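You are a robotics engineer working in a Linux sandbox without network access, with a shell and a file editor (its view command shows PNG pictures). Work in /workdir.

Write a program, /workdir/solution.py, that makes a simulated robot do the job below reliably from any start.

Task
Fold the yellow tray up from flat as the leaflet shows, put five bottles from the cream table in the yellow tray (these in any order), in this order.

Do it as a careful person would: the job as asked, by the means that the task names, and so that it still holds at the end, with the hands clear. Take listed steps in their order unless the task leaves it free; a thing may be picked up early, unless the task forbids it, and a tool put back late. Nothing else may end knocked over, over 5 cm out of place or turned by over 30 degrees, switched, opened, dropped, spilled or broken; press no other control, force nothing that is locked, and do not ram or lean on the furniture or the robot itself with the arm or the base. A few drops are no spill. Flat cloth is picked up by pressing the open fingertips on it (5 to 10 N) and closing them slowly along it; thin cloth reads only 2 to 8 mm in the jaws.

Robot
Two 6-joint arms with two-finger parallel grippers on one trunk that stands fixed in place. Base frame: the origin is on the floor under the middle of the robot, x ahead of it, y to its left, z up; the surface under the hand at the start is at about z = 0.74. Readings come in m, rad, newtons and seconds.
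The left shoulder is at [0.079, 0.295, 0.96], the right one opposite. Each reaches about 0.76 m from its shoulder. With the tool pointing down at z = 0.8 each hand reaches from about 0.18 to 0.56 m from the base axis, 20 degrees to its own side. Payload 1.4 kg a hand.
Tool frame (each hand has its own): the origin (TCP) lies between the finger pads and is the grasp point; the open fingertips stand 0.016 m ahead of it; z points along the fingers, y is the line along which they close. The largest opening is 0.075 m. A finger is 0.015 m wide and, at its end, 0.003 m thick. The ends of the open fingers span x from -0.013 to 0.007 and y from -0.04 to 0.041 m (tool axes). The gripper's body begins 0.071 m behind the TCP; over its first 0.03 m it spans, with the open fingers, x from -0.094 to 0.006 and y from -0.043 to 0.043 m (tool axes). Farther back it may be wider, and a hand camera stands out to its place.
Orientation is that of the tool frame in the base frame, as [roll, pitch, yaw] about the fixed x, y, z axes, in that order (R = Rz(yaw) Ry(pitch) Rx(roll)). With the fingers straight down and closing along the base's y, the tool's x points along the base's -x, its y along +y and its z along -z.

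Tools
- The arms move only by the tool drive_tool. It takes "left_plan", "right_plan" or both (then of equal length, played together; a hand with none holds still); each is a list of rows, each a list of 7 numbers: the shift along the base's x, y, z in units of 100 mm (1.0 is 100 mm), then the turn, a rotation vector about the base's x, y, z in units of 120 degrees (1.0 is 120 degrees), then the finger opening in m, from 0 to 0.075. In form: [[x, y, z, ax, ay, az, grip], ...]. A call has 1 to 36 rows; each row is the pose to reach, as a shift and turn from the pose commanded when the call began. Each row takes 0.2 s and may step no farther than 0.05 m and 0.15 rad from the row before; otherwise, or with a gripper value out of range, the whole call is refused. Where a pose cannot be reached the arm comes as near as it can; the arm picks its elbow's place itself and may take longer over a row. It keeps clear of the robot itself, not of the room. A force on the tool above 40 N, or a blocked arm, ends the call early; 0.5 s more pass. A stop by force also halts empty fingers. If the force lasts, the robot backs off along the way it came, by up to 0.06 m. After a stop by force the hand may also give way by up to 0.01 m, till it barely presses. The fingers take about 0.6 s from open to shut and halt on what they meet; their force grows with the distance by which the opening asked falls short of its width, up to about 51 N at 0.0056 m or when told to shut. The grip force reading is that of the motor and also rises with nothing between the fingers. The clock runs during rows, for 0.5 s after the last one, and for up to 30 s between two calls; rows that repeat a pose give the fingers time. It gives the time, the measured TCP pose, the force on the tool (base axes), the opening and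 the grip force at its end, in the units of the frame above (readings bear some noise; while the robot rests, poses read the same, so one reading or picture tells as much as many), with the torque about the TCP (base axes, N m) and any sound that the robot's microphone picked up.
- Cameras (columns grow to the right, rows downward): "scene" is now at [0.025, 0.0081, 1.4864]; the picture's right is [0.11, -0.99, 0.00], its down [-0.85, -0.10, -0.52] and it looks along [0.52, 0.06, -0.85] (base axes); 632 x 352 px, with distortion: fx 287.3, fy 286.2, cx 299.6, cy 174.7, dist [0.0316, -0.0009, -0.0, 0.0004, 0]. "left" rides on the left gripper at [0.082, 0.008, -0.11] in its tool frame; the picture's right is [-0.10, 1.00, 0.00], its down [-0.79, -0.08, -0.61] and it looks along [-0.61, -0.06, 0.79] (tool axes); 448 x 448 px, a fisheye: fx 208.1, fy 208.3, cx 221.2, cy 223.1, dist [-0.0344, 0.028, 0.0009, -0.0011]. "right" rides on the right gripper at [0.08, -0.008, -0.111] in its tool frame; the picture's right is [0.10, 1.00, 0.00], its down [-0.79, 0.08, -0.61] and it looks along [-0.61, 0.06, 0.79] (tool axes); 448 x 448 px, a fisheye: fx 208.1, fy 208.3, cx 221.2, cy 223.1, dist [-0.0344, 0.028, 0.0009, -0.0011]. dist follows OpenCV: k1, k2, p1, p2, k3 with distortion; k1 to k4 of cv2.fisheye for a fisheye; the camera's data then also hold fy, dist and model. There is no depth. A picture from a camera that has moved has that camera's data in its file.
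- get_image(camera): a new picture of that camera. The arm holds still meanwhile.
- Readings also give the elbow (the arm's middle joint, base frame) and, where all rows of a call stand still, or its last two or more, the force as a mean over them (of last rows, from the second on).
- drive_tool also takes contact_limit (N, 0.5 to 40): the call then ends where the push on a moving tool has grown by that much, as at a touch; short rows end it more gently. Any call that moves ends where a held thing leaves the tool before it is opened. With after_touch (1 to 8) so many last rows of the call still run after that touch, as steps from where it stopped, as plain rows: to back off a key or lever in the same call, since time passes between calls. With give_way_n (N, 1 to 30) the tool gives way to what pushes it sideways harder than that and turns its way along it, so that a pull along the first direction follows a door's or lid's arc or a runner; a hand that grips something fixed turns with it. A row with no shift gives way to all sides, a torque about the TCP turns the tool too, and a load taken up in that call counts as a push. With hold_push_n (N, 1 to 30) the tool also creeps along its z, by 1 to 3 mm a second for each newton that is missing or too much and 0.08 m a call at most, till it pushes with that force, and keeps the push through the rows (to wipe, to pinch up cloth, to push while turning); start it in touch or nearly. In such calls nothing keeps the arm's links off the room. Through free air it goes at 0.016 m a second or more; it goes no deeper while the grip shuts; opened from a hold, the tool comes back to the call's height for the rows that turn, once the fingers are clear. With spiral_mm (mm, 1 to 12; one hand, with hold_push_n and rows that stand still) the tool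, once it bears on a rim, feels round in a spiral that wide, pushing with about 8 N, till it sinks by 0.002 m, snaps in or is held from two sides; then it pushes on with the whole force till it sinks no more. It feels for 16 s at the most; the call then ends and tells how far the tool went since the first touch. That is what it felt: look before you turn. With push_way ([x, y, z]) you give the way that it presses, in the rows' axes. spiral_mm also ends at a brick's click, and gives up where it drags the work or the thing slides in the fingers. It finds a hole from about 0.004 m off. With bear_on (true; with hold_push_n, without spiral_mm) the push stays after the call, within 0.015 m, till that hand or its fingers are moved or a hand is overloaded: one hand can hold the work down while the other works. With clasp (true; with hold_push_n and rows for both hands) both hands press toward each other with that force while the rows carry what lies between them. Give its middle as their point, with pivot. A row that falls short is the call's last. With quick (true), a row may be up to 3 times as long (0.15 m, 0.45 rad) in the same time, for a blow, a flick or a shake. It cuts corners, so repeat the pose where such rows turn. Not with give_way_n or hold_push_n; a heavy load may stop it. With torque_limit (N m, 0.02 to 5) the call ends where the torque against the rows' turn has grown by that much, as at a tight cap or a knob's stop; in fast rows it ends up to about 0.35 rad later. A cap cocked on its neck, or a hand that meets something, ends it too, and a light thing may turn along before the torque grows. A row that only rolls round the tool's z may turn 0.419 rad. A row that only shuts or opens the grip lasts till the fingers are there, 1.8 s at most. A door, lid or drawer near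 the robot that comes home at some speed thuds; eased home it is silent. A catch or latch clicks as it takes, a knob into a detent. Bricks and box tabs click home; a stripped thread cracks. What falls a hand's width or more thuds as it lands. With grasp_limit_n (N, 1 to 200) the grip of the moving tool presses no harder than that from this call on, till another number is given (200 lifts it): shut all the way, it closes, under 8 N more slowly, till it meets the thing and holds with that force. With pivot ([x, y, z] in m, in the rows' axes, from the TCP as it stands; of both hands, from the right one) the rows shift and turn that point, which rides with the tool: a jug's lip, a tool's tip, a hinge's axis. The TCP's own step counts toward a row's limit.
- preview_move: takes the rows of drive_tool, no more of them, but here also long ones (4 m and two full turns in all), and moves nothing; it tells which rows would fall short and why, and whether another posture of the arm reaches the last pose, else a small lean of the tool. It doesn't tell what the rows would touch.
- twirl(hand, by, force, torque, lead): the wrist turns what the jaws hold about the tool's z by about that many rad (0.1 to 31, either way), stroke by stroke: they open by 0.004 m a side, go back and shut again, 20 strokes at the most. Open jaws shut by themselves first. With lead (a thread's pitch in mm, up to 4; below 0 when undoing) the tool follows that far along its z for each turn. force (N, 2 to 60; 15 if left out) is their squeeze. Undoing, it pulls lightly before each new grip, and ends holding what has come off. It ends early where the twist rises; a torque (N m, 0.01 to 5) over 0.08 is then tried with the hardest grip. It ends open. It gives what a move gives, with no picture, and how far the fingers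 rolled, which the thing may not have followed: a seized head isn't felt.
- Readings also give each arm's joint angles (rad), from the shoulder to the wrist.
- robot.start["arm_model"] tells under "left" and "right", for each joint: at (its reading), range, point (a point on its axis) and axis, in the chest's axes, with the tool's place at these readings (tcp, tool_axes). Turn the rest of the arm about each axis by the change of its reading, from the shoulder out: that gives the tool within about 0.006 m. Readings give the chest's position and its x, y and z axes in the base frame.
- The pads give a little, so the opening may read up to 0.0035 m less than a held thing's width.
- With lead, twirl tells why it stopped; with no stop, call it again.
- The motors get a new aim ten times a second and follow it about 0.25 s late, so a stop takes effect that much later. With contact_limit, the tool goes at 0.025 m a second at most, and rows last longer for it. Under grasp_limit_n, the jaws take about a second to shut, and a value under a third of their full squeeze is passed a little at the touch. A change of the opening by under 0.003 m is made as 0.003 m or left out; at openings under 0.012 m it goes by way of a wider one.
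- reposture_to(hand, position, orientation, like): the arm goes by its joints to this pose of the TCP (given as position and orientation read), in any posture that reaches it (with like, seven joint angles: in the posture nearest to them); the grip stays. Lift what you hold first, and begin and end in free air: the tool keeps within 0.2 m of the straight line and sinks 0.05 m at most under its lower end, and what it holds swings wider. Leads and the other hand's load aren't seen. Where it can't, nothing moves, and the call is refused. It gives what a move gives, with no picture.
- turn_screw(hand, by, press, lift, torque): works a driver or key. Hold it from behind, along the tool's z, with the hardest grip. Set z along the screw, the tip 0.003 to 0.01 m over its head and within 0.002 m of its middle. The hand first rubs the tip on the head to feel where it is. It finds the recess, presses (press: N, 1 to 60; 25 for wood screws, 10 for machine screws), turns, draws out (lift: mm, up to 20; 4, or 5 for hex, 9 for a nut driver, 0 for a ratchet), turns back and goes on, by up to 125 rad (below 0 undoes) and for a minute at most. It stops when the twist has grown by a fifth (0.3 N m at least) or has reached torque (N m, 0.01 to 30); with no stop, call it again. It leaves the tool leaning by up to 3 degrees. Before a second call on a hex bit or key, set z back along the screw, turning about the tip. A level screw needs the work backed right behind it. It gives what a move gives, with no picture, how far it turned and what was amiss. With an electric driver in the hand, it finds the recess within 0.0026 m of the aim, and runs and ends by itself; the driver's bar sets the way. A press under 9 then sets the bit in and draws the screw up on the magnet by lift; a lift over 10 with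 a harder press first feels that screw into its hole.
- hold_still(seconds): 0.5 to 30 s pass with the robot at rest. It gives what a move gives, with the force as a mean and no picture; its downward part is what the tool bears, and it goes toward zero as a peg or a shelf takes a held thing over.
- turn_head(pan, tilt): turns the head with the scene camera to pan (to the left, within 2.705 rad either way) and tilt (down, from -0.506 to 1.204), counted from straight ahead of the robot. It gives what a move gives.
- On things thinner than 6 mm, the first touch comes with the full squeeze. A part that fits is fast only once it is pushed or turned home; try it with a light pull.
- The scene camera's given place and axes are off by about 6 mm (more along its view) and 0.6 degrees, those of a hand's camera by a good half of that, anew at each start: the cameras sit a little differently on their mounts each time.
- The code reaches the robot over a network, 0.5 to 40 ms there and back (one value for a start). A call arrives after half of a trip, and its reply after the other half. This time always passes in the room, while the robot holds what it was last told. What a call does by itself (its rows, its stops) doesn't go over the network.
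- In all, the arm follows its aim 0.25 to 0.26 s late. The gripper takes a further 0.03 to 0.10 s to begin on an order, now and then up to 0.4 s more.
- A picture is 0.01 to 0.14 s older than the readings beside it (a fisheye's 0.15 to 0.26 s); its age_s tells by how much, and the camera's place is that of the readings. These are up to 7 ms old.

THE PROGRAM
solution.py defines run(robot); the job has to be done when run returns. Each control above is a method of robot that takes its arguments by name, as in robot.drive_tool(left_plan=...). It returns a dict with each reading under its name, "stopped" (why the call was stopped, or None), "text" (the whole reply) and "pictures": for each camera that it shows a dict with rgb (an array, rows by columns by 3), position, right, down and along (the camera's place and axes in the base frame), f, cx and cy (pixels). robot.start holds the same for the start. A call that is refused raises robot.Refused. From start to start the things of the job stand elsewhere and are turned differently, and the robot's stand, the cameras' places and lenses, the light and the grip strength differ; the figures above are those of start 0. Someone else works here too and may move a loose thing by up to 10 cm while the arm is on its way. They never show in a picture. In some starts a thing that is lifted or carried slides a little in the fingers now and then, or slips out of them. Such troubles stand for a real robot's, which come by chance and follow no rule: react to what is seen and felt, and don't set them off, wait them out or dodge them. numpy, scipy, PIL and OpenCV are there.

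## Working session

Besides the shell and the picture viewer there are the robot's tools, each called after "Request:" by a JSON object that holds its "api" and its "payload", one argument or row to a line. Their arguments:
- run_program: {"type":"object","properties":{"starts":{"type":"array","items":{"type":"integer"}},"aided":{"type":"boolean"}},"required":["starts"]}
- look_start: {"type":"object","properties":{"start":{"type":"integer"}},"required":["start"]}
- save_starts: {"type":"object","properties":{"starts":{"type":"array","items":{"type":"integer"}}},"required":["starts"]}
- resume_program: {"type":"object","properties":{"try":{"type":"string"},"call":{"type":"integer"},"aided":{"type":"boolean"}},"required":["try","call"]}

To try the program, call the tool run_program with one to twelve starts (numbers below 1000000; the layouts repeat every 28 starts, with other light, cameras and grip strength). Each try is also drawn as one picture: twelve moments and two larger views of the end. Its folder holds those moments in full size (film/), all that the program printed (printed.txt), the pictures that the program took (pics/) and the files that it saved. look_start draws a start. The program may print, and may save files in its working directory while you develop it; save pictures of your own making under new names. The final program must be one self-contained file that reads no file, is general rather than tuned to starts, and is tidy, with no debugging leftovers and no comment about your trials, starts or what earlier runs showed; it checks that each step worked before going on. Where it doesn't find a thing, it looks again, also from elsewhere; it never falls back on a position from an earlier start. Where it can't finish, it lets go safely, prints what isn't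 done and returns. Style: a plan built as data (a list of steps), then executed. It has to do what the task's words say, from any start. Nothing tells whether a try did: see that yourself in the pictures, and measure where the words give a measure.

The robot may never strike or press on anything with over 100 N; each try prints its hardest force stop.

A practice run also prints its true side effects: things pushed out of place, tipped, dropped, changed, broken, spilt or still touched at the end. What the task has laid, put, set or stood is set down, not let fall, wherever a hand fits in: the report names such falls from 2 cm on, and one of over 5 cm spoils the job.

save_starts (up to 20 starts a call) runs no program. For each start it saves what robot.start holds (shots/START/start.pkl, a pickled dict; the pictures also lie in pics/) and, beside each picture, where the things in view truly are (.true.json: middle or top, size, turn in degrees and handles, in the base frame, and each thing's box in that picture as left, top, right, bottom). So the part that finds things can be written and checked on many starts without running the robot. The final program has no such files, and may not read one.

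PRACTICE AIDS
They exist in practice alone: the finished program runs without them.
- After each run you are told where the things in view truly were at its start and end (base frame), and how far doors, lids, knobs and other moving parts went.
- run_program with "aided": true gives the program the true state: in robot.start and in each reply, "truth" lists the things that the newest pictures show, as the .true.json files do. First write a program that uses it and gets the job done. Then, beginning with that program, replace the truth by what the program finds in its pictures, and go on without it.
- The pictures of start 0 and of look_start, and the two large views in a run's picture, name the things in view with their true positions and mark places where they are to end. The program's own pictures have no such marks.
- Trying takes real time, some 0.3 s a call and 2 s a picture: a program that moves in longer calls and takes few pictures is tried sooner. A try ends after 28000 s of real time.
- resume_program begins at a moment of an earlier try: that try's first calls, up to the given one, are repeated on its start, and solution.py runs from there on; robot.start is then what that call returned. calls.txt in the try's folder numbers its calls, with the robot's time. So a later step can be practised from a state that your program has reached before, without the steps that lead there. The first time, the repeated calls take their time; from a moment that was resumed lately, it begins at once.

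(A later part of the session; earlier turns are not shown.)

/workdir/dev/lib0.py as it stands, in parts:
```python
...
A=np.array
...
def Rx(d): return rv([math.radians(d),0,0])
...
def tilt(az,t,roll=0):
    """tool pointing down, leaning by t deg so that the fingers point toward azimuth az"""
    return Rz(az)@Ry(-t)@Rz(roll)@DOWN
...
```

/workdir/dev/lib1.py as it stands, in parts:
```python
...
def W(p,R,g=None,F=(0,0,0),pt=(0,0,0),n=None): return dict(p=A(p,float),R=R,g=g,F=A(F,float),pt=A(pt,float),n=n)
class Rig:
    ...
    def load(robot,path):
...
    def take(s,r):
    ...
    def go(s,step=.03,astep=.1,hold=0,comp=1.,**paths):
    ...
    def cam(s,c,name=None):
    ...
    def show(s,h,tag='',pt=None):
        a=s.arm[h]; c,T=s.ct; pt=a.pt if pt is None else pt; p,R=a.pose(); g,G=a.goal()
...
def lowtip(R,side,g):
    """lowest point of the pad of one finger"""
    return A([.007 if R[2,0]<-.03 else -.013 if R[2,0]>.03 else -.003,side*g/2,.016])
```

```bash
cd /workdir; ls; ls dev; cat dev/lib0.py dev/lib1.py
```

```text
__pycache__
dev
mk.sh
out.sh
pics
runs
shots
solution.py
start0
tmp
cam0.py
e1.py
e2.py
e3.py
e4.py
e5.py
e6.py
e7.py
e8.py
fit0.py
lib0.py
lib1.py
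mont.py
quiet.py
import re, numpy as np, cv2, json, pickle, math
from scipy.spatial.transform import Rotation as Rot
np.set_printoptions(precision=4, suppress=True, linewidth=200)
A=np.array
def rv(v): return Rot.from_rotvec(v).as_matrix()
def logR(R): return Rot.from_matrix(R).as_rotvec()
def Rx(d): return rv([math.radians(d),0,0])
def Ry(d): return rv([0,math.radians(d),0])
def Rz(d): return rv([0,0,math.radians(d)])
DOWN=np.diag([-1.,1,-1])
def unit(v): v=A(v,float); return v/np.linalg.norm(v)
class Kin:
    def __init__(s, m, chest):
        k=[0,1,3,4,5,6]
        s.at=A(m['at'])[k]; s.rng=A(m['range'])[k]; s.pt=A(m['point'])[k]+chest
        s.ax=A([unit(a) for a in A(m['axis'])[k]]); s.tcp=A(m['tcp'])+chest
        u,_,vt=np.linalg.svd(A(m['tool_axes']).T); s.R=u@vt
    def fk(s,q,full=False):
        R=np.eye(3); t=np.zeros(3); P=[];X=[]
        for i in range(6):
            P.append(R@s.pt[i]+t); X.append(R@s.ax[i])
            Ri=cv2.Rodrigues(s.ax[i]*(q[i]-s.at[i]))[0]
            t=R@(s.pt[i]-Ri@s.pt[i])+t; R=R@Ri
        p=R@s.tcp+t; R=R@s.R
        return (p,R,A(P),A(X)) if full else (p,R)
    def jac(s,q):
        p,R,P,X=s.fk(q,True)
        return np.vstack([np.cross(X,p-P).T,X.T])
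    def ik(s,p,R,q=None,n=40):
        q=s.at.copy() if q is None else A(q,float)
        for _ in range(n):
            pp,RR,P,X=s.fk(q,True)
            e=np.r_[p-pp,0.2*cv2.Rodrigues(R@RR.T)[0].ravel()]
            if np.linalg.norm(e)<1e-4: break
            J=np.vstack([np.cross(X,pp-P).T,0.2*X.T])
            d=J.T@np.linalg.solve(J@J.T+1e-4*np.eye(6),e)
            q=np.clip(q+d*min(1,0.5/np.abs(d).max()),s.rng[:,0],s.rng[:,1])
        return q,np.linalg.norm(e)
SIDES=('left','right')
class Bot:
    def __init__(s,robot):
        s.r=robot; s.last=robot.start; s.truth={}; s.n=0; s.log=[]
        s.cmd={h:s.pose(h) for h in SIDES}
        s.grip={h:0.075 for h in SIDES}
        s.take(robot.start)
        s.kin={h:Kin(robot.start['arm_model'][h],A(robot.start['chest position'])) for h in SIDES}
    def take(s,r):
        if 'left_position' in r: s.last=r
        for t in r.get('truth',[]):
            if t['name']!='bottle': s.truth[t['name'].replace('yellow tray','').strip()]=t
        s.now=r.get('truth',[])
        return r
    def pose(s,h):
        return A(s.last[h+'_position']),Rot.from_euler('xyz',s.last[h+'_orientation']).as_matrix()
    def q(s,h): return A(s.last[h+'_joint angles'])[[0,1,3,4,5,6]]
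    def force(s,h): return A(s.last.get(h+'_mean force',s.last[h+'_contact_force']))
    def path(s,paths,step=0.04,astep=0.14,hold=0,**kw):
        """paths: hand -> list of (p,R,grip); all lists of the same length"""
        cur={h:(*s.cmd[h],s.grip[h]) for h in paths}
        rows={h:[] for h in paths}; first=dict(s.cmd)
        for i in range(len(next(iter(paths.values())))):
            nxt={h:tuple(c if v is None else v for v,c in zip(paths[h][i],cur[h])) for h in paths}
            n=max(max(1,math.ceil(np.linalg.norm(A(nxt[h][0])-cur[h][0])/step-1e-6),math.ceil(np.linalg.norm(logR(nxt[h][1]@cur[h][1].T))/astep-1e-6)) for h in paths)
            for h in paths:
                a,b=cur[h],nxt[h]; w=logR(b[1]@a[1].T)
                for k in range(1,n+1):
                    f=k/n; rows[h].append((a[0]+(A(b[0])-a[0])*f,rv(w*f)@a[1],a[2]+(b[2]-a[2])*f))
            cur={h:(A(nxt[h][0],float),nxt[h][1],nxt[h][2]) for h in paths}
        for h in paths: rows[h]+= [rows[h][-1]]*hold
        N=len(next(iter(rows.values())))
        for h in paths:
            q=s.q(h)
            for k,(p,R,g) in enumerate(rows[h]):
                q,e=s.kin[h].ik(p,R,q)
                if e>2e-3: raise RuntimeError(f'{h} row {k}/{N} unreachable e={e:.4f} p={p} q={q}')
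        for i in range(0,N,36):
            args={}
            for h in paths:
                p0,R0=s.cmd[h]
                args[h+'_plan']=[[*map(float,(p-p0)*10),*map(float,logR(R@R0.T)/math.radians(120)),float(min(.075,max(0,g)))] for p,R,g in rows[h][i:i+36]]
            r=s.take(s.r.drive_tool(**args,**kw))
            for h in paths:
                e=rows[h][min(N,i+36)-1]; s.cmd[h]=(e[0],e[1]); s.grip[h]=e[2]
            extra=[l for l in r['text'].split('\n') if not l.startswith(('left_','right_','chest','head','time','left joints','right joints'))]
            if extra: print('   note:',[e[:110] for e in extra])
            if 'out of reach' in r['text']: raise RuntimeError(r['text'][-400:])
            if r['stopped']:
                m=re.search(r'row (\d+)',r['text']); k=i+int(m.group(1))-1 if m else min(N,i+36)-1
                for h in paths:
                    a=rows[h][k-1] if k>0 else (*first[h],0); e=rows[h][k]; d=e[0]-a[0]
                    f=(s.pose(h)[0]-a[0])@d/(d@d) if d@d>1e-10 else 1
                    s.cmd[h]=(a[0]+f*d,rv(logR(e[1]@a[1].T)*np.clip(f,0,1))@a[1]); s.grip[h]=e[2]
                s.logit(kw); return r
            s.logit(kw)
        return r
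    def logit(s,kw):
        s.log.append(dict(cmd=dict(s.cmd),kw=kw,r={k:v for k,v in s.last.items() if k!='pictures'}))
        pickle.dump(s.log,open('log.pkl','wb'))
    def move(s,h,p=None,R=None,g=None,**kw): return s.path({h:[(p,R,g)]},**kw)
    def pic(s,c,name=None):
        r=s.take(s.r.get_image(camera=c)); p=r['pictures'][c]
        if name:
            cv2.imwrite(f'x_{name}.png',p['rgb'][:,:,::-1])
            pickle.dump(dict(pic=p,last={k:v for k,v in s.last.items() if k not in('pictures',)},truth=s.now,cmd=s.cmd),open(f'x_{name}.pkl','wb'))
        return p
    def show(s,h,tag=''):
        p,R=s.pose(h)
        print(f"{tag} t={s.last['time']} {h} p={p} err={np.round((p-s.cmd[h][0])*1000,1)} aerr={np.round(np.degrees(logR(R@s.cmd[h][1].T)),1)} F={s.force(h)} w={s.last[h+'_grip_width']}")
    def angles(s):
        return ' '.join(sorted(''.join(w[0] for w in t['name'].split()[2:])+'=%.0f'%t['now'] for t in s.now if 'now' in t and abs(t['now'])>.7))+' | %s %s t%s'%(s.truth['']['centre'],s.truth['']['yaw'],s.truth['']['tilt'])
    def tray(s):
        t=s.truth['']; yaw=t['yaw']%180
        return A([*t['centre'][:2],0.74]),Rz(yaw-90)

def tilt(az,t,roll=0):
    """tool pointing down, leaning by t deg so that the fingers point toward azimuth az"""
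    return Rz(az)@Ry(-t)@Rz(roll)@DOWN
TIP=A([-.003,0,.016])
def at(p,R,y=0): return A(p)-R@(TIP+[0,y,0])
import sys,types
class _P(pickle.Pickler):
    def reducer_override(s,o):
        if not isinstance(o,type) and globals().get(type(o).__name__) is type(o) and type(o).__module__==__name__: return (dict,([('__cls__',type(o).__name__),*o.__dict__.items()],))
        return NotImplemented
def dumpobj(o,f): _P(f).dump(o); f.close()
def loadobj(f):
    def fix(o):
        if isinstance(o,dict):
            d={k:fix(v) for k,v in o.items()}
            if '__cls__' in d: C=globals()[d.pop('__cls__')]; x=C.__new__(C); x.__dict__.update(d); return x
            return d
        if isinstance(o,list): return [fix(v) for v in o]
        return o
    return fix(pickle.load(f))
KP=A([80,80,80,10,10,10.]); DEAD=A([.005,.015,.008,.012,.010,.007])
JO=[0,1,3,4,5,6]
class Arm:
    def __init__(s,h,start):
        s.h=h; s.kin=Kin(start['arm_model'][h],A(start['chest position']))
        s.qm=s.kin.at.copy(); s.cmd=s.kin.fk(s.qm); s.qc=s.qm.copy()
        s.qd=s.qm.copy(); s.way=np.zeros(6); s.off=np.zeros(6); s.play=np.zeros(6); s.grip=.075; s.F=np.zeros(3); s.pt=np.zeros(3)
        s.mount=np.zeros(6); s.views=[]
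    def qt(s): return s.qm+s.off-s.play*s.way
    def pose(s): return s.kin.fk(s.qt())
    def goal(s): return s.kin.fk(s.qd)
    def point(s,pt): p,R=s.pose(); return p+R@pt
    def torque(s,q,F,pt):
        p,R,P,X=s.kin.fk(q,True); return np.cross(X,p+R@pt-P)@F
    def felt(s,pt):
        p,R,P,X=s.kin.fk(s.qt(),True); J=np.cross(X,p+R@pt-P); w=1/(KP*DEAD)
        return np.linalg.lstsq(J*w[:,None],(KP*(s.qc-s.qm-DEAD*s.way))*w,rcond=None)[0]
def W(p,R,g=None,F=(0,0,0),pt=(0,0,0),n=None): return dict(p=A(p,float),R=R,g=g,F=A(F,float),pt=A(pt,float),n=n)
class Rig:
    def __init__(s,robot):
        s.r=robot; s.arm={h:Arm(h,robot.start) for h in SIDES}; s.truth={}; s.take(robot.start)
    calls=-1
    def save(s,name):
        d={k:v for k,v in s.__dict__.items() if k!='r'}; dumpobj(d,open(f'ck_{name}.pkl','wb')); print('CHECKPOINT',name,'call',s.calls)
    @staticmethod
    def load(robot,path):
        b=Rig.__new__(Rig); b.__dict__.update(loadobj(open(path,'rb'))); b.r=robot; return b
    def take(s,r):
        s.calls+=1
        if 'left_position' in r:
            s.last=r
            for h,a in s.arm.items(): a.qm=A(r[h+'_joint angles'])[JO]; a.width=r[h+'_grip_width']
        s.now=r.get('truth',[])
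        for t in s.now:
            if t['name']!='bottle': s.truth[t['name'].replace('yellow tray','').strip()]=t
        return r
    angles=Bot.angles; tray=Bot.tray
    def go(s,step=.03,astep=.1,hold=0,comp=1.,**paths):
        kw={k:paths.pop(k) for k in list(paths) if k not in SIDES}
        paths={h:(w if isinstance(w,list) else [w]) for h,w in paths.items()}
        st={h:dict(q=s.arm[h].qd,g=s.arm[h].grip,F=s.arm[h].F,way=s.arm[h].way) for h in paths}
        rows={h:[] for h in paths}
        for i in range(max(map(len,paths.values()))):
            seg={}; n=1
            for h in paths:
                w=paths[h][min(i,len(paths[h])-1)]; p,R=s.arm[h].kin.fk(st[h]['q']); a=p+R@w['pt']; r=logR(w['R']@R.T)
                seg[h]=(w,a,R,r,dict(st[h])); n=max(n,w['n'] or 1,math.ceil(np.linalg.norm(w['p']-a)/step-.05),math.ceil(np.linalg.norm(r)/astep-.05))
            for h,(w,a,R0,r,z) in seg.items():
                arm=s.arm[h]
                for k in range(1,n+1):
                    f=k/n; R=rv(r*f)@R0; p=a+(w['p']-a)*f-R@w['pt']
                    q,e=arm.kin.ik(p,R,st[h]['q'])
                    if e>2e-3: raise RuntimeError(f'{h} seg {i} {k}/{n} unreachable e={e:.4f} p={p} q={q}')
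                    way=np.clip(st[h]['way']+(q-st[h]['q'])/.003,-1,1)
                    F=z['F']+(w['F']-z['F'])*f; g=z['g'] if w['g'] is None else z['g']+(w['g']-z['g'])*f
                    qc=q-arm.off+comp*way*(DEAD+arm.play)+arm.torque(q,F,w['pt'])/KP
                    st[h]=dict(q=q,g=g,F=F,way=way,qc=np.clip(qc,arm.kin.rng[:,0]+.005,arm.kin.rng[:,1]-.005)); rows[h].append(st[h])
        for h in paths: rows[h]+=[rows[h][-1]]*hold
        return s.send(rows,**kw)
    def send(s,rows,**kw):
        out={h:[] for h in rows}; prev={h:s.arm[h].cmd for h in rows}
        for i in range(len(next(iter(rows.values())))):
            new={h:s.arm[h].kin.fk(rows[h][i]['qc']) for h in rows}
            n=max(max(math.ceil(np.linalg.norm(new[h][0]-prev[h][0])/.048),math.ceil(np.linalg.norm(logR(new[h][1]@prev[h][1].T))/.145),1) for h in rows)
            for h in rows:
                r=logR(new[h][1]@prev[h][1].T)
                out[h]+=[(prev[h][0]+(new[h][0]-prev[h][0])*k/n,rv(r*k/n)@prev[h][1],rows[h][i]) for k in range(1,n+1)]
            prev=new
        N=len(next(iter(out.values())))
        for i in range(0,N,36):
            args={h+'_plan':[[*map(float,(p-s.arm[h].cmd[0])*10),*map(float,logR(R@s.arm[h].cmd[1].T)/math.radians(120)),float(np.clip(z['g'],0,.075))] for p,R,z in out[h][i:i+36]] for h in rows}
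            r=s.take(s.r.drive_tool(**args,**kw))
            extra=[l for l in r['text'].split('\n') if not l.startswith(('left_','right_','chest','head','time','left joints','right joints'))]
            if extra: print('   note:',[e[:170] for e in extra])
            if 'out of reach' in r['text'] or r['stopped']: raise RuntimeError('stopped')
            for h in rows:
                a=s.arm[h]; p,R,z=out[h][min(N,i+36)-1]; a.cmd=(p,R); a.qd,a.grip,a.F,a.way,a.qc=z['q'],z['g'],z['F'],z['way'],z['qc']
        return r
    def cam(s,c,name=None):
        r=s.take(s.r.get_image(camera=c)); p=r['pictures'][c]; cam=Cam(p)
        if c in SIDES:
            a=s.arm[c]; pt=A(s.last[c+'_position']); Rt=Rot.from_euler('xyz',s.last[c+'_orientation']).as_matrix()
            cam.pm=Rt.T@(cam.p-pt); cam.Rm=Rt.T@cam.R; cam.q=a.qm.copy(); cam.way=a.way.copy()
            pt,Rt=a.pose(); cam.p=pt+Rt@(cam.pm+a.mount[:3]); cam.R=Rt@rv(a.mount[3:])@cam.Rm
        if name:
            cv2.imwrite(f'x_{name}.png',p['rgb'][:,:,::-1]); pickle.dump(dict(pic=p,cam=cam.__dict__,truth=s.now,last={k:v for k,v in s.last.items() if k!='pictures'}),open(f'x_{name}.pkl','wb'))
        return cam
    def calibrate(s,h,c,T):
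        a=s.arm[h]
        def f(x):
            o=[]
            for v in a.views:
                p,R=a.kin.fk(v.q+x[:6]-x[6:12]*v.way); o.append(np.r_[(p+R@(v.pm+x[12:15])-c-T@v.tp)/.0015,logR(R@rv(x[15:18])@v.Rm@(T@v.tR).T)/.006])
            return np.r_[np.concatenate(o),x[:6]/A([.015,.015,.02,.04,.04,.04]),(x[6:12]-.005)/.004,x[12:15]/.002,x[15:18]/.004]
        r=least_squares(f,np.r_[a.off,a.play,a.mount],loss='soft_l1',x_scale=.01)
        a.qd=a.qd+r.x[:6]-a.off; a.off,a.play,a.mount=r.x[:6],np.maximum(r.x[6:12],0),r.x[12:]
        print(h,'off',np.round(a.off*1000),'play',np.round(a.play*1000),'mount',np.round(a.mount*1000,1),'rms',np.round(np.sqrt(np.mean(r.fun[:-18].reshape(-1,6)**2,0)),1))
    def show(s,h,tag='',pt=None):
        a=s.arm[h]; c,T=s.ct; pt=a.pt if pt is None else pt; p,R=a.pose(); g,G=a.goal()
        print(f"{tag} {h[0]} tip={np.round(T.T@(p+R@pt-c)*1000,1)} goal={np.round(T.T@(g+G@pt-c)*1000)} F={np.round(T.T@a.felt(pt),1)} w={a.width} {s.angles()}")
HOME={'left':[.3,.38,.95],'right':[.3,-.3,.95]}
def prologue(b):
    b.go(**{h:W(HOME[h],DOWN,.075) for h in SIDES})
    b.cam('scene'); c,T=b.tray(); b.ct=c,T
    for h,sg in (('left',1),('right',-1)):
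        for x,y,z,az,t in [(0,.05,.12,-60,15),(-.06,.09,.09,-10,25),(.05,.03,.1,-90,28),(-.04,.02,.07,-70,10),(0,.1,.12,-40,30),(.03,.04,.07,-80,20)]:
            b.go(**{h:W(c+T@[x,sg*y,z],T@tilt(az*sg,t))}); v=b.cam(h); v.tp,v.tR,*_=fitcam(v,c,T); b.arm[h].views.append(v)
        b.calibrate(h,c,T)
        b.go(**{h:[W(c+T@[0,sg*.08,.15],T@tilt(-60*sg,20)),W(HOME[h],DOWN)]})
    return c,T
def lowtip(R,side,g):
    """lowest point of the pad of one finger"""
    return A([.007 if R[2,0]<-.03 else -.013 if R[2,0]>.03 else -.003,side*g/2,.016])
```

```bash
cd /workdir; cat dev/cam0.py dev/fit0.py dev/e8.py dev/quiet.py dev/mont.py; cat mk.sh out.sh
```

```text
class Cam:
    def __init__(s,pic):
        s.img=pic['rgb']; s.p=A(pic['position'],float)
        u,_,vt=np.linalg.svd(A([pic['right'],pic['down'],pic['along']]).T); s.R=u@vt
        s.f=A([pic['f'],pic.get('fy',pic['f'])]); s.c=A([pic['cx'],pic['cy']]); s.d=A(pic.get('dist',[0]*5),float); s.fish=pic.get('model')=='fisheye'
    def proj(s,P,p=None,R=None):
        X=(A(P,float)-(s.p if p is None else p))@(s.R if R is None else R); d=s.d
        if s.fish:
            r=np.hypot(X[...,0],X[...,1])+1e-12; th=np.arctan2(r,X[...,2]); t2=th*th
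            xy=X[...,:2]*(th*(1+t2*(d[0]+t2*(d[1]+t2*(d[2]+t2*d[3]))))/r)[...,None]
        else:
            z=np.maximum(X[...,2],1e-3); x=X[...,0]/z; y=X[...,1]/z; r2=x*x+y*y; k=1+r2*(d[0]+r2*(d[1]+r2*d[4]))
            xy=np.stack([x*k+2*d[2]*x*y+d[3]*(r2+2*x*x),y*k+d[2]*(r2+2*y*y)+2*d[3]*x*y],-1)
        return xy*s.f+s.c
    def ray(s,uv):
        xy=(A(uv,float)-s.c)/s.f; d=s.d; r=np.hypot(xy[...,0],xy[...,1])+1e-12; th=r.copy()
        if s.fish:
            for _ in range(12): t2=th*th; th=r/(1+t2*(d[0]+t2*(d[1]+t2*(d[2]+t2*d[3]))))
            X=np.concatenate([xy*(np.sin(th)/r)[...,None],np.cos(th)[...,None]],-1)
        else:
            X=cv2.undistortPoints(xy.reshape(-1,1,2),np.eye(3),d).reshape(xy.shape); X=np.concatenate([X,np.ones_like(X[...,:1])],-1); X/=np.linalg.norm(X,axis=-1,keepdims=True)
        return X@s.R.T
    def hit(s,uv,z):
        r=s.ray(uv); return s.p+r*((z-s.p[2])/r[...,2])[...,None]
    def plan(s,c,T,xs,ys,z):
        X,Y=np.meshgrid(xs,ys,indexing='ij'); P=c+np.stack([X,Y,0*X+z],-1)@T.T
        uv=s.proj(P).astype(np.float32); return cv2.remap(s.img,uv[...,0],uv[...,1],cv2.INTER_CUBIC)
from scipy.ndimage import map_coordinates
from scipy.optimize import least_squares
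SH=None
OUT=[((.1173,0),(.1173,.108),14),((.1153,.115),(.113,.150),5),((.113,.150),(.0997,.176),5),((.0997,.176),(.0765,.176),4),((.066,.178),(.0638,.215),6),((.0638,.215),(.053,.215),2),((.02,.215),(0,.215),3)]
def samples(S=None):
    P=[];N=[]
    for a,b,n in OUT:
        a=A(a);b=A(b);t=unit(b-a)
        for f in (np.arange(n)+.5)/max(n,1):
            for sx in(1,-1):
                for sy in(1,-1):
                    p=a+(b-a)*(.08+.84*f); P.append([sx*p[0],sy*p[1],.003]); N.append([sx*t[1],-sy*t[0],0])
    return A(P),A(N)
def chroma(img):
    f=img.astype(np.float32); return cv2.GaussianBlur((f[...,0]+f[...,1])/2-f[...,2],(0,0),.6)
def edges(cam,C,dark,P,N,p,R,rad):
    uv=cam.proj(P,p,R); t=cam.proj(P+np.cross([0,0,1],N)*.001,p,R)-uv; o=cam.proj(P+N*.001,p,R)-uv
    n=np.stack([t[:,1],-t[:,0]],1); n/=np.linalg.norm(n,axis=1,keepdims=True)+1e-9; n*=np.sign((n*o).sum(1))[:,None]
    s=np.arange(-rad-3,rad+3.01,.5); X=uv[:,None]+n[:,None]*s[None,:,None]
    v=map_coordinates(C,[X[...,1],X[...,0]],order=1); dk=map_coordinates(dark,[X[...,1],X[...,0]],order=0,cval=1)
    g=v[:,:-4]-v[:,4:]; sg=s[2:-2]
    k=np.argmax((g*(1-.4*np.abs(sg)/rad))[:,4:-4],1)+4; i=np.arange(len(P))
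    w=np.maximum(g[i[:,None],k[:,None]+np.arange(-3,4)]-.4*g[i,k][:,None],0); d=(w*sg[k[:,None]+np.arange(-3,4)]).sum(1)/(w.sum(1)+1e-6)
    ok=(g[i,k]>15)&(dk[i,k+2]==0)&(v[i,np.minimum(k+8,len(s)-1)]<.6*v[i,k-4])
    return uv+n*d[:,None],n,ok
def darkmask(cam):
    g=cam.img.max(2); m=(cv2.GaussianBlur(g,(0,0),1)<70).astype(np.uint8)
    m=cv2.morphologyEx(m,cv2.MORPH_OPEN,np.ones((5,5),np.uint8)); return cv2.dilate(m,np.ones((9,9),np.uint8))
def fitcam(cam,c,T,S=SH,rads=(24,16,10,6,4,3)):
    """camera pose in the tray frame"""
    P,N=samples(S); C=chroma(cam.img); dark=darkmask(cam)
    p0=T.T@(cam.p-c); R0=T.T@cam.R; x=np.zeros(6)
    for rad in rads:
        e,n,ok=edges(cam,C,dark,P,N,p0+x[:3],rv(x[3:])@R0,rad)
        f=lambda x:np.r_[((cam.proj(P[ok],p0+x[:3],rv(x[3:])@R0)-e[ok])*n[ok]).sum(1),x[:3]/.02*rad/6,x[3:]/.07*rad/6]
        r=least_squares(f,x,loss='cauchy',f_scale=max(.5,rad/5),x_scale=[.01]*3+[.05]*3); x=r.x
    return p0+x[:3],rv(x[3:])@R0,e,n,ok,r.fun[:-6]
def run(robot):
    b=Rig(robot); c,T=prologue(b); L,Rr=b.arm['left'],b.arm['right']; b.save('cal')
    P=lambda x,y,z:c+T@A([x,y,z])*.001
    RR=T@tilt(75,35); Rr.pt=pr=lowtip(RR,0,0)
    b.go(right=[W(P(0,0,100),RR,0,pt=pr),W(P(0,0,20),RR,0,pt=pr)])
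    b.go(right=[W(P(0,0,3),RR,0,pt=pr),W(P(0,0,3),RR,0,F=[0,0,-5],pt=pr,n=3)],step=.005)
    b.go(right=W(P(-55,0,3),RR,0,F=T@[-1.5,0,-5],pt=pr),step=.004); b.show('right')
    b.go(right=W(P(-55,0,25),RR,0,pt=pr)); c,T=b.tray(); b.ct=c,T
    b.go(right=[W(P(-20,-75,20),RR,0,pt=pr)])
    b.go(right=[W(P(-20,-75,3),RR,0,pt=pr),W(P(-20,-75,3),RR,0,F=[0,0,-22],pt=pr,n=3)],step=.005); b.show('right')
    RL=T@Ry(-40)@tilt(-90,20); sd=-np.sign((T.T@RL)[0,1]); L.pt=pl=lowtip(RL,sd,.075); y=70
    b.go(left=[W(P(-135,y,60),RL,.075,pt=pl),W(P(-135,y,-20),RL,.075,pt=pl)],step=.015); b.show('left')
    b.cam('left','l0'); b.save('under')
    for x,z in [(-110,-20),(-106,-16),(-103,-10),(-100,-4),(-97,2),(-94,8),(-91,14),(-88,20),(-105,10),(-88,20),(-80,26),(-70,30),(-60,30),(-80,30),(-100,30),(-60,30),(-50,30),(-40,28),(-30,24),(-60,30),(-90,30)]:
        b.go(left=W(P(x,y,z),RL,pt=pl),step=.004,comp=.6); b.show('left')
        if x in (-88,-30,-90): b.cam('left',f'm{-x}')
    b.cam('scene','s3')
    for i in range(2): b.take(robot.hold_still(seconds=15)); b.show('right')
_run=run
def run(robot):
    import io,contextlib,traceback
    f=io.StringIO()
    with contextlib.redirect_stdout(f):
        try: _run(robot)
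        except Exception: print(traceback.format_exc()[-900:])
    open('out.txt','w').write(f.getvalue())
import sys,cv2,glob,numpy as np,os
# mont.py run cols scale names...
run=sys.argv[1]; cols=int(sys.argv[2]); sc=float(sys.argv[3]); names=sys.argv[4:]
d=sorted(glob.glob(f'/workdir/runs/{run}*'))[-1] if run!='last' else sorted(glob.glob('/workdir/runs/*'),key=lambda s:int(os.path.basename(s).split('_')[0]))[-1]
fs=[]
for n in names or ['*']:
    fs+=sorted(glob.glob(f'{d}/**/x_{n}.png',recursive=True)) or sorted(glob.glob(f'{d}/{n}.png'))
ims=[]
for f in fs:
    im=cv2.imread(f)
    if im.shape[1]==632 and os.environ.get('CROP'):
        x0,y0,x1,y1=map(int,os.environ['CROP'].split(',')); im=im[y0:y1,x0:x1]; k=448/im.shape[1]; im=cv2.resize(im,None,fx=k*sc,fy=k*sc,interpolation=cv2.INTER_CUBIC)
    else: im=cv2.resize(im,None,fx=sc,fy=sc,interpolation=cv2.INTER_CUBIC if sc>1 else cv2.INTER_AREA)
    cv2.putText(im,os.path.basename(f)[:-4].replace('x_',''),(4,16),0,.55,(0,0,255),2); ims.append(im)
H=max(i.shape[0] for i in ims); W=max(i.shape[1] for i in ims)
rows=(len(ims)+cols-1)//cols
out=np.zeros((rows*H,cols*W,3),np.uint8)
for k,i in enumerate(ims): out[k//cols*H:k//cols*H+i.shape[0],k%cols*W:k%cols*W+i.shape[1]]=i
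cv2.imwrite('/workdir/tmp/m.png',out); print(d,out.shape)
#!/bin/bash
cat "$@" > /workdir/solution.py; python3 -m py_compile /workdir/solution.py
#!/bin/bash
d=$(ls -d /workdir/runs/* | sort -V | tail -1); echo $d; cut -c1-${1:-200} $d/out.txt
```

View /workdir/start0/pics/000_scene.png

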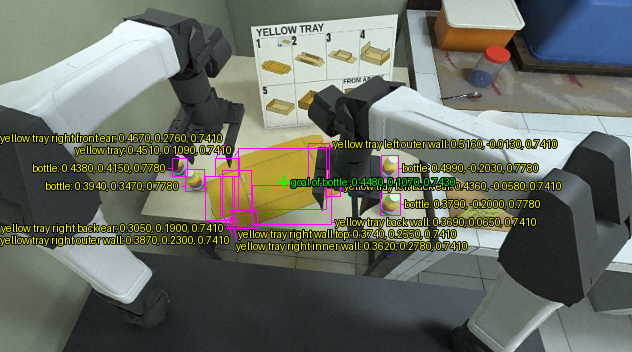

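```bash
cd /workdir; ls shots/19 shots/19/pics; python3 -c "
import json,glob
f=sorted(glob.glob('shots/19/**/*scene*.true.json',recursive=True))[0]
for t in json.load(open(f)): print(t)
"; ls runs; ls tmp
```

```text
shots/19:
pics
start.pkl

shots/19/pics:
000_left.json
000_left.png
000_left.true.json
000_right.json
000_right.png
000_right.true.json
000_scene.json
000_scene.png
000_scene.true.json
time_s
things
003_start1
004_start0
005_start0
006_start19
007_start19
008_start19
009_start19
010_start19
010_start8
011_start19
012_start19
013_start19
014_start19
015_start19
a.png
b.png
cal.py
cal19.pkl
kq.py
m.png
m0.png
m1.png
m2.png
r1.py
shape.py
tr.py
ws.py
```

```bash
cd /workdir; python3 -c "
import json,glob
f=sorted(glob.glob('shots/19/**/*scene*.true.json',recursive=True))[0]
for t in json.load(open(f))['things']: print(t)
"; ls runs/003_start1 runs/003_start1/pics runs/004_start0/ runs/004_start0/pics; cat runs/015_start19/out.txt | cut -c1-200
```

```text
{'name': 'yellow tray', 'centre': [0.431, 0.049, 0.741], 'size': [0.226, 0.138, 0.003], 'yaw': 98.0, 'tilt': 0, 'foot_top_z': [0.74, 0.743], 'box': [238, 152, 313, 200]}
{'name': 'bottle', 'centre': [0.46, 0.326, 0.778], 'size': [0.038, 0.038, 0.076], 'yaw': -20.0, 'tilt': 0, 'foot_top_z': [0.74, 0.816], 'box': [183, 159, 197, 178]}
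{'name': 'yellow tray inside', 'top': [0.427, 0.049, 0.743], 'size': [0.182, 0.111], 'yaw': 98.0}
{'name': 'bottle', 'centre': [0.596, 0.3, 0.778], 'size': [0.038, 0.038, 0.076], 'yaw': 58.0, 'tilt': 0, 'foot_top_z': [0.74, 0.816]}
{'name': 'bottle', 'centre': [0.374, -0.218, 0.778], 'size': [0.038, 0.038, 0.076], 'yaw': 150.0, 'tilt': 0, 'foot_top_z': [0.74, 0.816], 'box': [351, 171, 366, 191]}
{'name': 'bottle', 'centre': [0.341, 0.332, 0.778], 'size': [0.038, 0.038, 0.076], 'yaw': -94.0, 'tilt': 0, 'foot_top_z': [0.74, 0.816], 'box': [169, 192, 191, 212]}
{'name': 'bottle', 'centre': [0.428, -0.296, 0.778], 'size': [0.038, 0.038, 0.076], 'yaw': -58.0, 'tilt': 0, 'foot_top_z': [0.74, 0.816], 'box': [371, 155, 387, 175]}
{'name': 'yellow tray left back ear', 'centre': [0.359, -0.103, 0.741], 'handles': [[0.366, -0.128, 0.741]], 'moves': 'turns', 'axis': [-0.99, -0.14, 0.0], 'pivot': [0.353, -0.073, 0.741], 'now': 0.0, 'shut_open': [90.0, 0.0], 'box': [312, 185, 333, 200]}
{'name': 'yellow tray right back ear', 'centre': [0.321, 0.176, 0.741], 'handles': [[0.321, 0.203, 0.741]], 'moves': 'turns', 'axis': [0.99, 0.14, 0.0], 'pivot': [0.323, 0.145, 0.741], 'now': 0.0, 'shut_open': [90.0, 0.0], 'box': [223, 201, 245, 216]}
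{'name': 'yellow tray right wall top', 'centre': [0.408, 0.212, 0.741], 'moves': 'turns', 'axis': [0.99, 0.14, 0.0], 'pivot': [0.409, 0.209, 0.741], 'now': 0.0, 'shut_open': [90.0, 0.0], 'box': [223, 167, 227, 203]}
{'name': 'yellow tray right inner wall', 'centre': [0.405, 0.239, 0.741], 'handles': [[0.402, 0.255, 0.741]], 'moves': 'turns', 'axis': [0.99, 0.14, 0.0], 'pivot': [0.408, 0.216, 0.741], 'now': 0.0, 'shut_open': [90.0, 0.0], 'box': [208, 167, 225, 205]}
{'name': 'yellow tray right outer wall', 'centre': [0.412, 0.185, 0.741], 'moves': 'turns', 'axis': [0.99, 0.14, 0.0], 'pivot': [0.415, 0.161, 0.741], 'now': 0.0, 'shut_open': [90.0, 0.0], 'box': [224, 163, 242, 204]}
{'name': 'yellow tray back wall', 'centre': [0.338, 0.036, 0.741], 'moves': 'turns', 'axis': [-0.14, 0.99, 0.0], 'pivot': [0.362, 0.04, 0.741], 'now': 0.0, 'shut_open': [90.0, 0.0], 'box': [244, 188, 315, 214]}
{'name': 'yellow tray left outer wall', 'centre': [0.449, -0.087, 0.741], 'moves': 'turns', 'axis': [-0.99, -0.14, 0.0], 'pivot': [0.446, -0.063, 0.741], 'now': 0.0, 'shut_open': [90.0, 0.0], 'box': [304, 154, 325, 188]}
{'name': 'yellow tray left wall top', 'centre': [0.453, -0.114, 0.741], 'moves': 'turns', 'axis': [-0.99, -0.14, 0.0], 'pivot': [0.453, -0.111, 0.741], 'now': 0.0, 'shut_open': [90.0, 0.0], 'box': [318, 155, 325, 174]}
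{'name': 'yellow tray left inner wall', 'centre': [0.457, -0.141, 0.741], 'handles': [[0.459, -0.156, 0.741]], 'moves': 'turns', 'axis': [-0.99, -0.14, 0.0], 'pivot': [0.453, -0.117, 0.741], 'now': 0.0, 'shut_open': [90.0, 0.0], 'box': [320, 155, 342, 181]}
runs/003_start1:
pics

runs/003_start1/pics:
000_left.json
000_left.png
000_right.json
000_right.png
000_scene.json
000_scene.png

runs/004_start0/:
calls.txt
film
film.png
pics
printed.txt
solution.py

runs/004_start0/pics:
000_left.json
000_left.png
000_right.json
000_right.png
000_scene.json
000_scene.png
003_scene.json
003_scene.png
left off [-11.  13. -28.  57.  11. -56.] play [6. 4. 2. 3. 3. 8.] mount [ 3.4  4.6 -1.5  3.1  0.1 -0.5] rms [0.9 0.5 0.5 0.5 0.5 1.1]
right off [13. -3. 11. -9. 46. 55.] play [4. 4. 5. 5. 4. 5.] mount [-0.3 -0.4 -0.2  0.1  1.5  0.5] rms [0.2 0.3 0.3 0.5 0.4 0.4]
CHECKPOINT cal call 28
 r tip=[-53.1  -3.6   0.8] goal=[-55.  -0.   3.] F=[-2.4 -0.2 -3.1] w=0.0  | [0.397, 0.042, 0.741] 98.0 t0
 r tip=[-25.9 -81.3  -2.2] goal=[-20. -75.   3.] F=[ -0.4   0.2 -21.1] w=0.0  | [0.397, 0.042, 0.741] 98.0 t0
   note: ["left hand out of reach, approached as far as the arm can: row 25 (row 25: the arm would meet the robot's body; short by 0.012 m and 0.0 rad)"]
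Traceback (most recent call last):
  File "solution.py", line 335, in run
    try: _run(robot)
         ~~~~^^^^^^^
  File "solution.py", line 323, in run
    b.go(left=[W(P(-135,y,60),RL,.075,pt=pl),W(P(-135,y,-20),RL,.075,pt=pl)],step=.015); b.show('left')
    ~~~~^^^^^^^^^^^^^^^^^^^^^^^^^^^^^^^^^^^^^^^^^^^^^^^^^^^^^^^^^^^^^^^^^^^^^^^^^^^^^^^
  File "solution.py", line 257, in go
    return s.send(rows,**kw)
           ~~~~~~^^^^^^^^^^^
  File "solution.py", line 273, in send
    if 'out of reach' in r['text'] or r['stopped']: raise RuntimeError('stopped')
                                                    ^^^^^^^^^^^^^^^^^^^^^^^^^^^^^
RuntimeError: stopped
```

```bash
cd /workdir; python3 -c "
import cv2,numpy as np
im=cv2.imread('runs/004_start0/pics/003_scene.png')
a=cv2.resize(im[10:140,240:410],None,fx=5,fy=5,interpolation=cv2.INTER_CUBIC)
cv2.imwrite('tmp/a.png',a)
"
```

```text
(no output)
```

View /workdir/tmp/a.png

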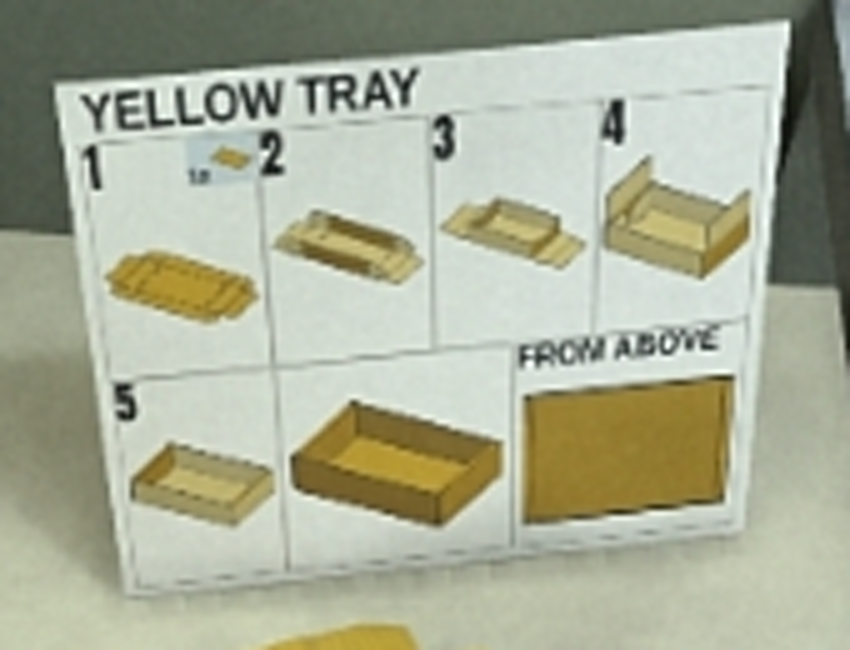

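```bash
cd /workdir; cat > dev/e9.py <<'EOF'
def run(robot):
    b=Rig.load(robot,'/workdir/runs/015_start19/ck_cal.pkl'); c,T=b.ct; L,Rr=b.arm['left'],b.arm['right']
    P=lambda x,y,z:c+T@A([x,y,z])*.001
    RR=T@tilt(75,35); Rr.pt=pr=lowtip(RR,0,0)
    b.go(right=[W(P(0,-40,100),RR,0,pt=pr),W(P(0,-40,20),RR,0,pt=pr)])
    b.go(right=[W(P(0,-40,3),RR,0,pt=pr),W(P(0,-40,3),RR,0,F=[0,0,-20],pt=pr,n=3)],step=.005); b.show('right')
    RL=T@Rx(-15)@tilt(0,0); sd=np.sign((T.T@RL)[1,1]); L.pt=pl=lowtip(RL,sd,.075); x=-88
    print(T.T@RL,pl)
    b.go(left=[W(P(x,186,60),RL,.075,pt=pl),W(P(x,186,10),RL,.075,pt=pl)],step=.015); b.show('left')
    b.go(left=[W(P(x,184,1),RL,pt=pl),W(P(x,184,1),RL,F=[0,0,-2],pt=pl,n=2)],step=.004); b.show('left')
    b.go(left=[W(P(x,176,1),RL,F=T@[0,-4,-1.5],pt=pl,n=5)],step=.004); b.show('left')
    b.cam('left','l0')
    for th in (0,4,8,12,16,20,30,40,50,60,70):
        t=math.radians(th); d=A([0,math.cos(t),math.sin(t)])
        b.go(left=W(P(*(A([x,110,1.5])+66*d)),RL,F=T@(-4*d),pt=pl),step=.003); b.show('left',th)
        if th in(12,40,70): b.cam('left',f'l{th}')
    b.go(left=W(P(x,170,80),RL,pt=pl),step=.01); b.show('left'); b.cam('left','l9')
    for i in range(2): b.take(robot.hold_still(seconds=10)); b.show('right')
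EOF
./mk.sh dev/lib0.py dev/cam0.py dev/fit0.py dev/lib1.py dev/e9.py dev/quiet.py; sed -n 26,31p runs/015_start19/calls.txt | cut -c1-150
```

```text
26 37.1 s drive_tool
27 37.1 s get_image
28 41.9 s drive_tool
29 46.3 s drive_tool
30 48.2 s drive_tool
31 51.7 s drive_tool
```

Request:
{"api": "resume_program", "payload": {
  "try": "015_start19",
  "call": 28,
  "aided": true
}}

```text
start 19: the program ran to its end; ended at 91 s after 24 calls; force stops 0; side effects: stall tray is still touched; picture: runs/016_start19/film.png
truly, at the start (base frame, m): yellow tray middle [0.431, 0.049, 0.741], turned 98.0 degrees; bottle middle [0.46, 0.326, 0.778], turned -20.0 degrees; yellow tray inside top [0.427, 0.049, 0.743], turned 98.0 degrees; bottle middle [0.596, 0.3, 0.778], turned 58.0 degrees; bottle middle [0.374, -0.218, 0.778], turned 150.0 degrees; bottle middle [0.341, 0.332, 0.778], turned -94.0 degrees; bottle middle [0.428, -0.296, 0.778], turned -58.0 degrees; yellow tray left back ear middle [0.359, -0.103, 0.741], turned to 0.0 degrees (shut 90.0, open 0.0); yellow tray right back ear middle [0.321, 0.176, 0.741], turned to 0.0 degrees (shut 90.0, open 0.0); yellow tray right wall top middle [0.408, 0.212, 0.741], turned to 0.0 degrees (shut 90.0, open 0.0); yellow tray right inner wall middle [0.405, 0.239, 0.741], turned to 0.0 degrees (shut 90.0, open 0.0); yellow tray right outer wall middle [0.412, 0.185, 0.741], turned to 0.0 degrees (shut 90.0, open 0.0); yellow tray back wall middle [0.338, 0.036, 0.741], turned to 0.0 degrees (shut 90.0, open 0.0); yellow tray left outer wall middle [0.449, -0.087, 0.741], turned to 0.0 degrees (shut 90.0, open 0.0); yellow tray left wall top middle [0.453, -0.114, 0.741], turned to 0.0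 degrees (shut 90.0, open 0.0); yellow tray left inner wall middle [0.457, -0.141, 0.741], turned to 0.0 degrees (shut 90.0, open 0.0)
truly, at the end (base frame, m): yellow tray middle [0.431, 0.049, 0.741], turned 98.0 degrees; bottle middle [0.46, 0.326, 0.778], turned -20.0 degrees; yellow tray inside top [0.427, 0.049, 0.743], turned 98.0 degrees; bottle middle [0.596, 0.3, 0.778], turned 58.0 degrees; bottle middle [0.374, -0.218, 0.778], turned 150.0 degrees; bottle middle [0.341, 0.332, 0.778], turned -94.0 degrees; bottle middle [0.428, -0.296, 0.778], turned -58.0 degrees; yellow tray right back ear middle [0.321, 0.175, 0.746], turned to 7.8 degrees (shut 90.0, open 0.0); yellow tray left outer wall middle [0.449, -0.087, 0.741], turned to 0.0 degrees (shut 90.0, open 0.0); yellow tray back wall middle [0.338, 0.036, 0.741], turned to 0.0 degrees (shut 90.0, open 0.0); yellow tray front wall middle [0.523, 0.062, 0.741], turned to 0.0 degrees (shut 90.0, open 0.0); yellow tray left wall top middle [0.453, -0.114, 0.742], turned to -0.0 degrees (shut 90.0, open 0.0); yellow tray left back ear middle [0.359, -0.103, 0.741], turned to 0.0 degrees (shut 90.0, open 0.0); yellow tray right outer wall middle [0.412, 0.185, 0.741], turned to 0.0 degrees (shut 90.0, open 0.0); yellow tray left front ear middle [0.541, -0.078, 0.741], turned to 0.0 degrees (shut 90.0, open 0.0); yellow tray right wall top middle [0.408, 0.212, 0.741], turned to -0.0 degrees (shut 90.0, open 0.0)
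truly, parts that move: yellow tray left back ear turns from 90 (shut) to 0 (open) degrees: 0 at the start, 0 to 0 on the way, 0 at the end; yellow tray right back ear turns from 90 (shut) to 0 (open) degrees: 0 at the start, 0 to 26.9 on the way, 7.8 at the end; yellow tray right wall top turns from 90 (shut) to 0 (open) degrees: 0 at the start, 0 to 0 on the way, -0 at the end; yellow tray right inner wall turns from 90 (shut) to 0 (open) degrees: 0 at the start, 0 to 0 on the way, -0 at the end; yellow tray right outer wall turns from 90 (shut) to 0 (open) degrees: 0 at the start, 0 to 0 on the way, 0 at the end; yellow tray back wall turns from 90 (shut) to 0 (open) degrees: 0 at the start, 0 to 0 on the way, 0 at the end; yellow tray left outer wall turns from 90 (shut) to 0 (open) degrees: 0 at the start, 0 to 0 on the way, 0 at the end; yellow tray left wall top turns from 90 (shut) to 0 (open) degrees: 0 at the start, 0 to 0 on the way, -0 at the end
```

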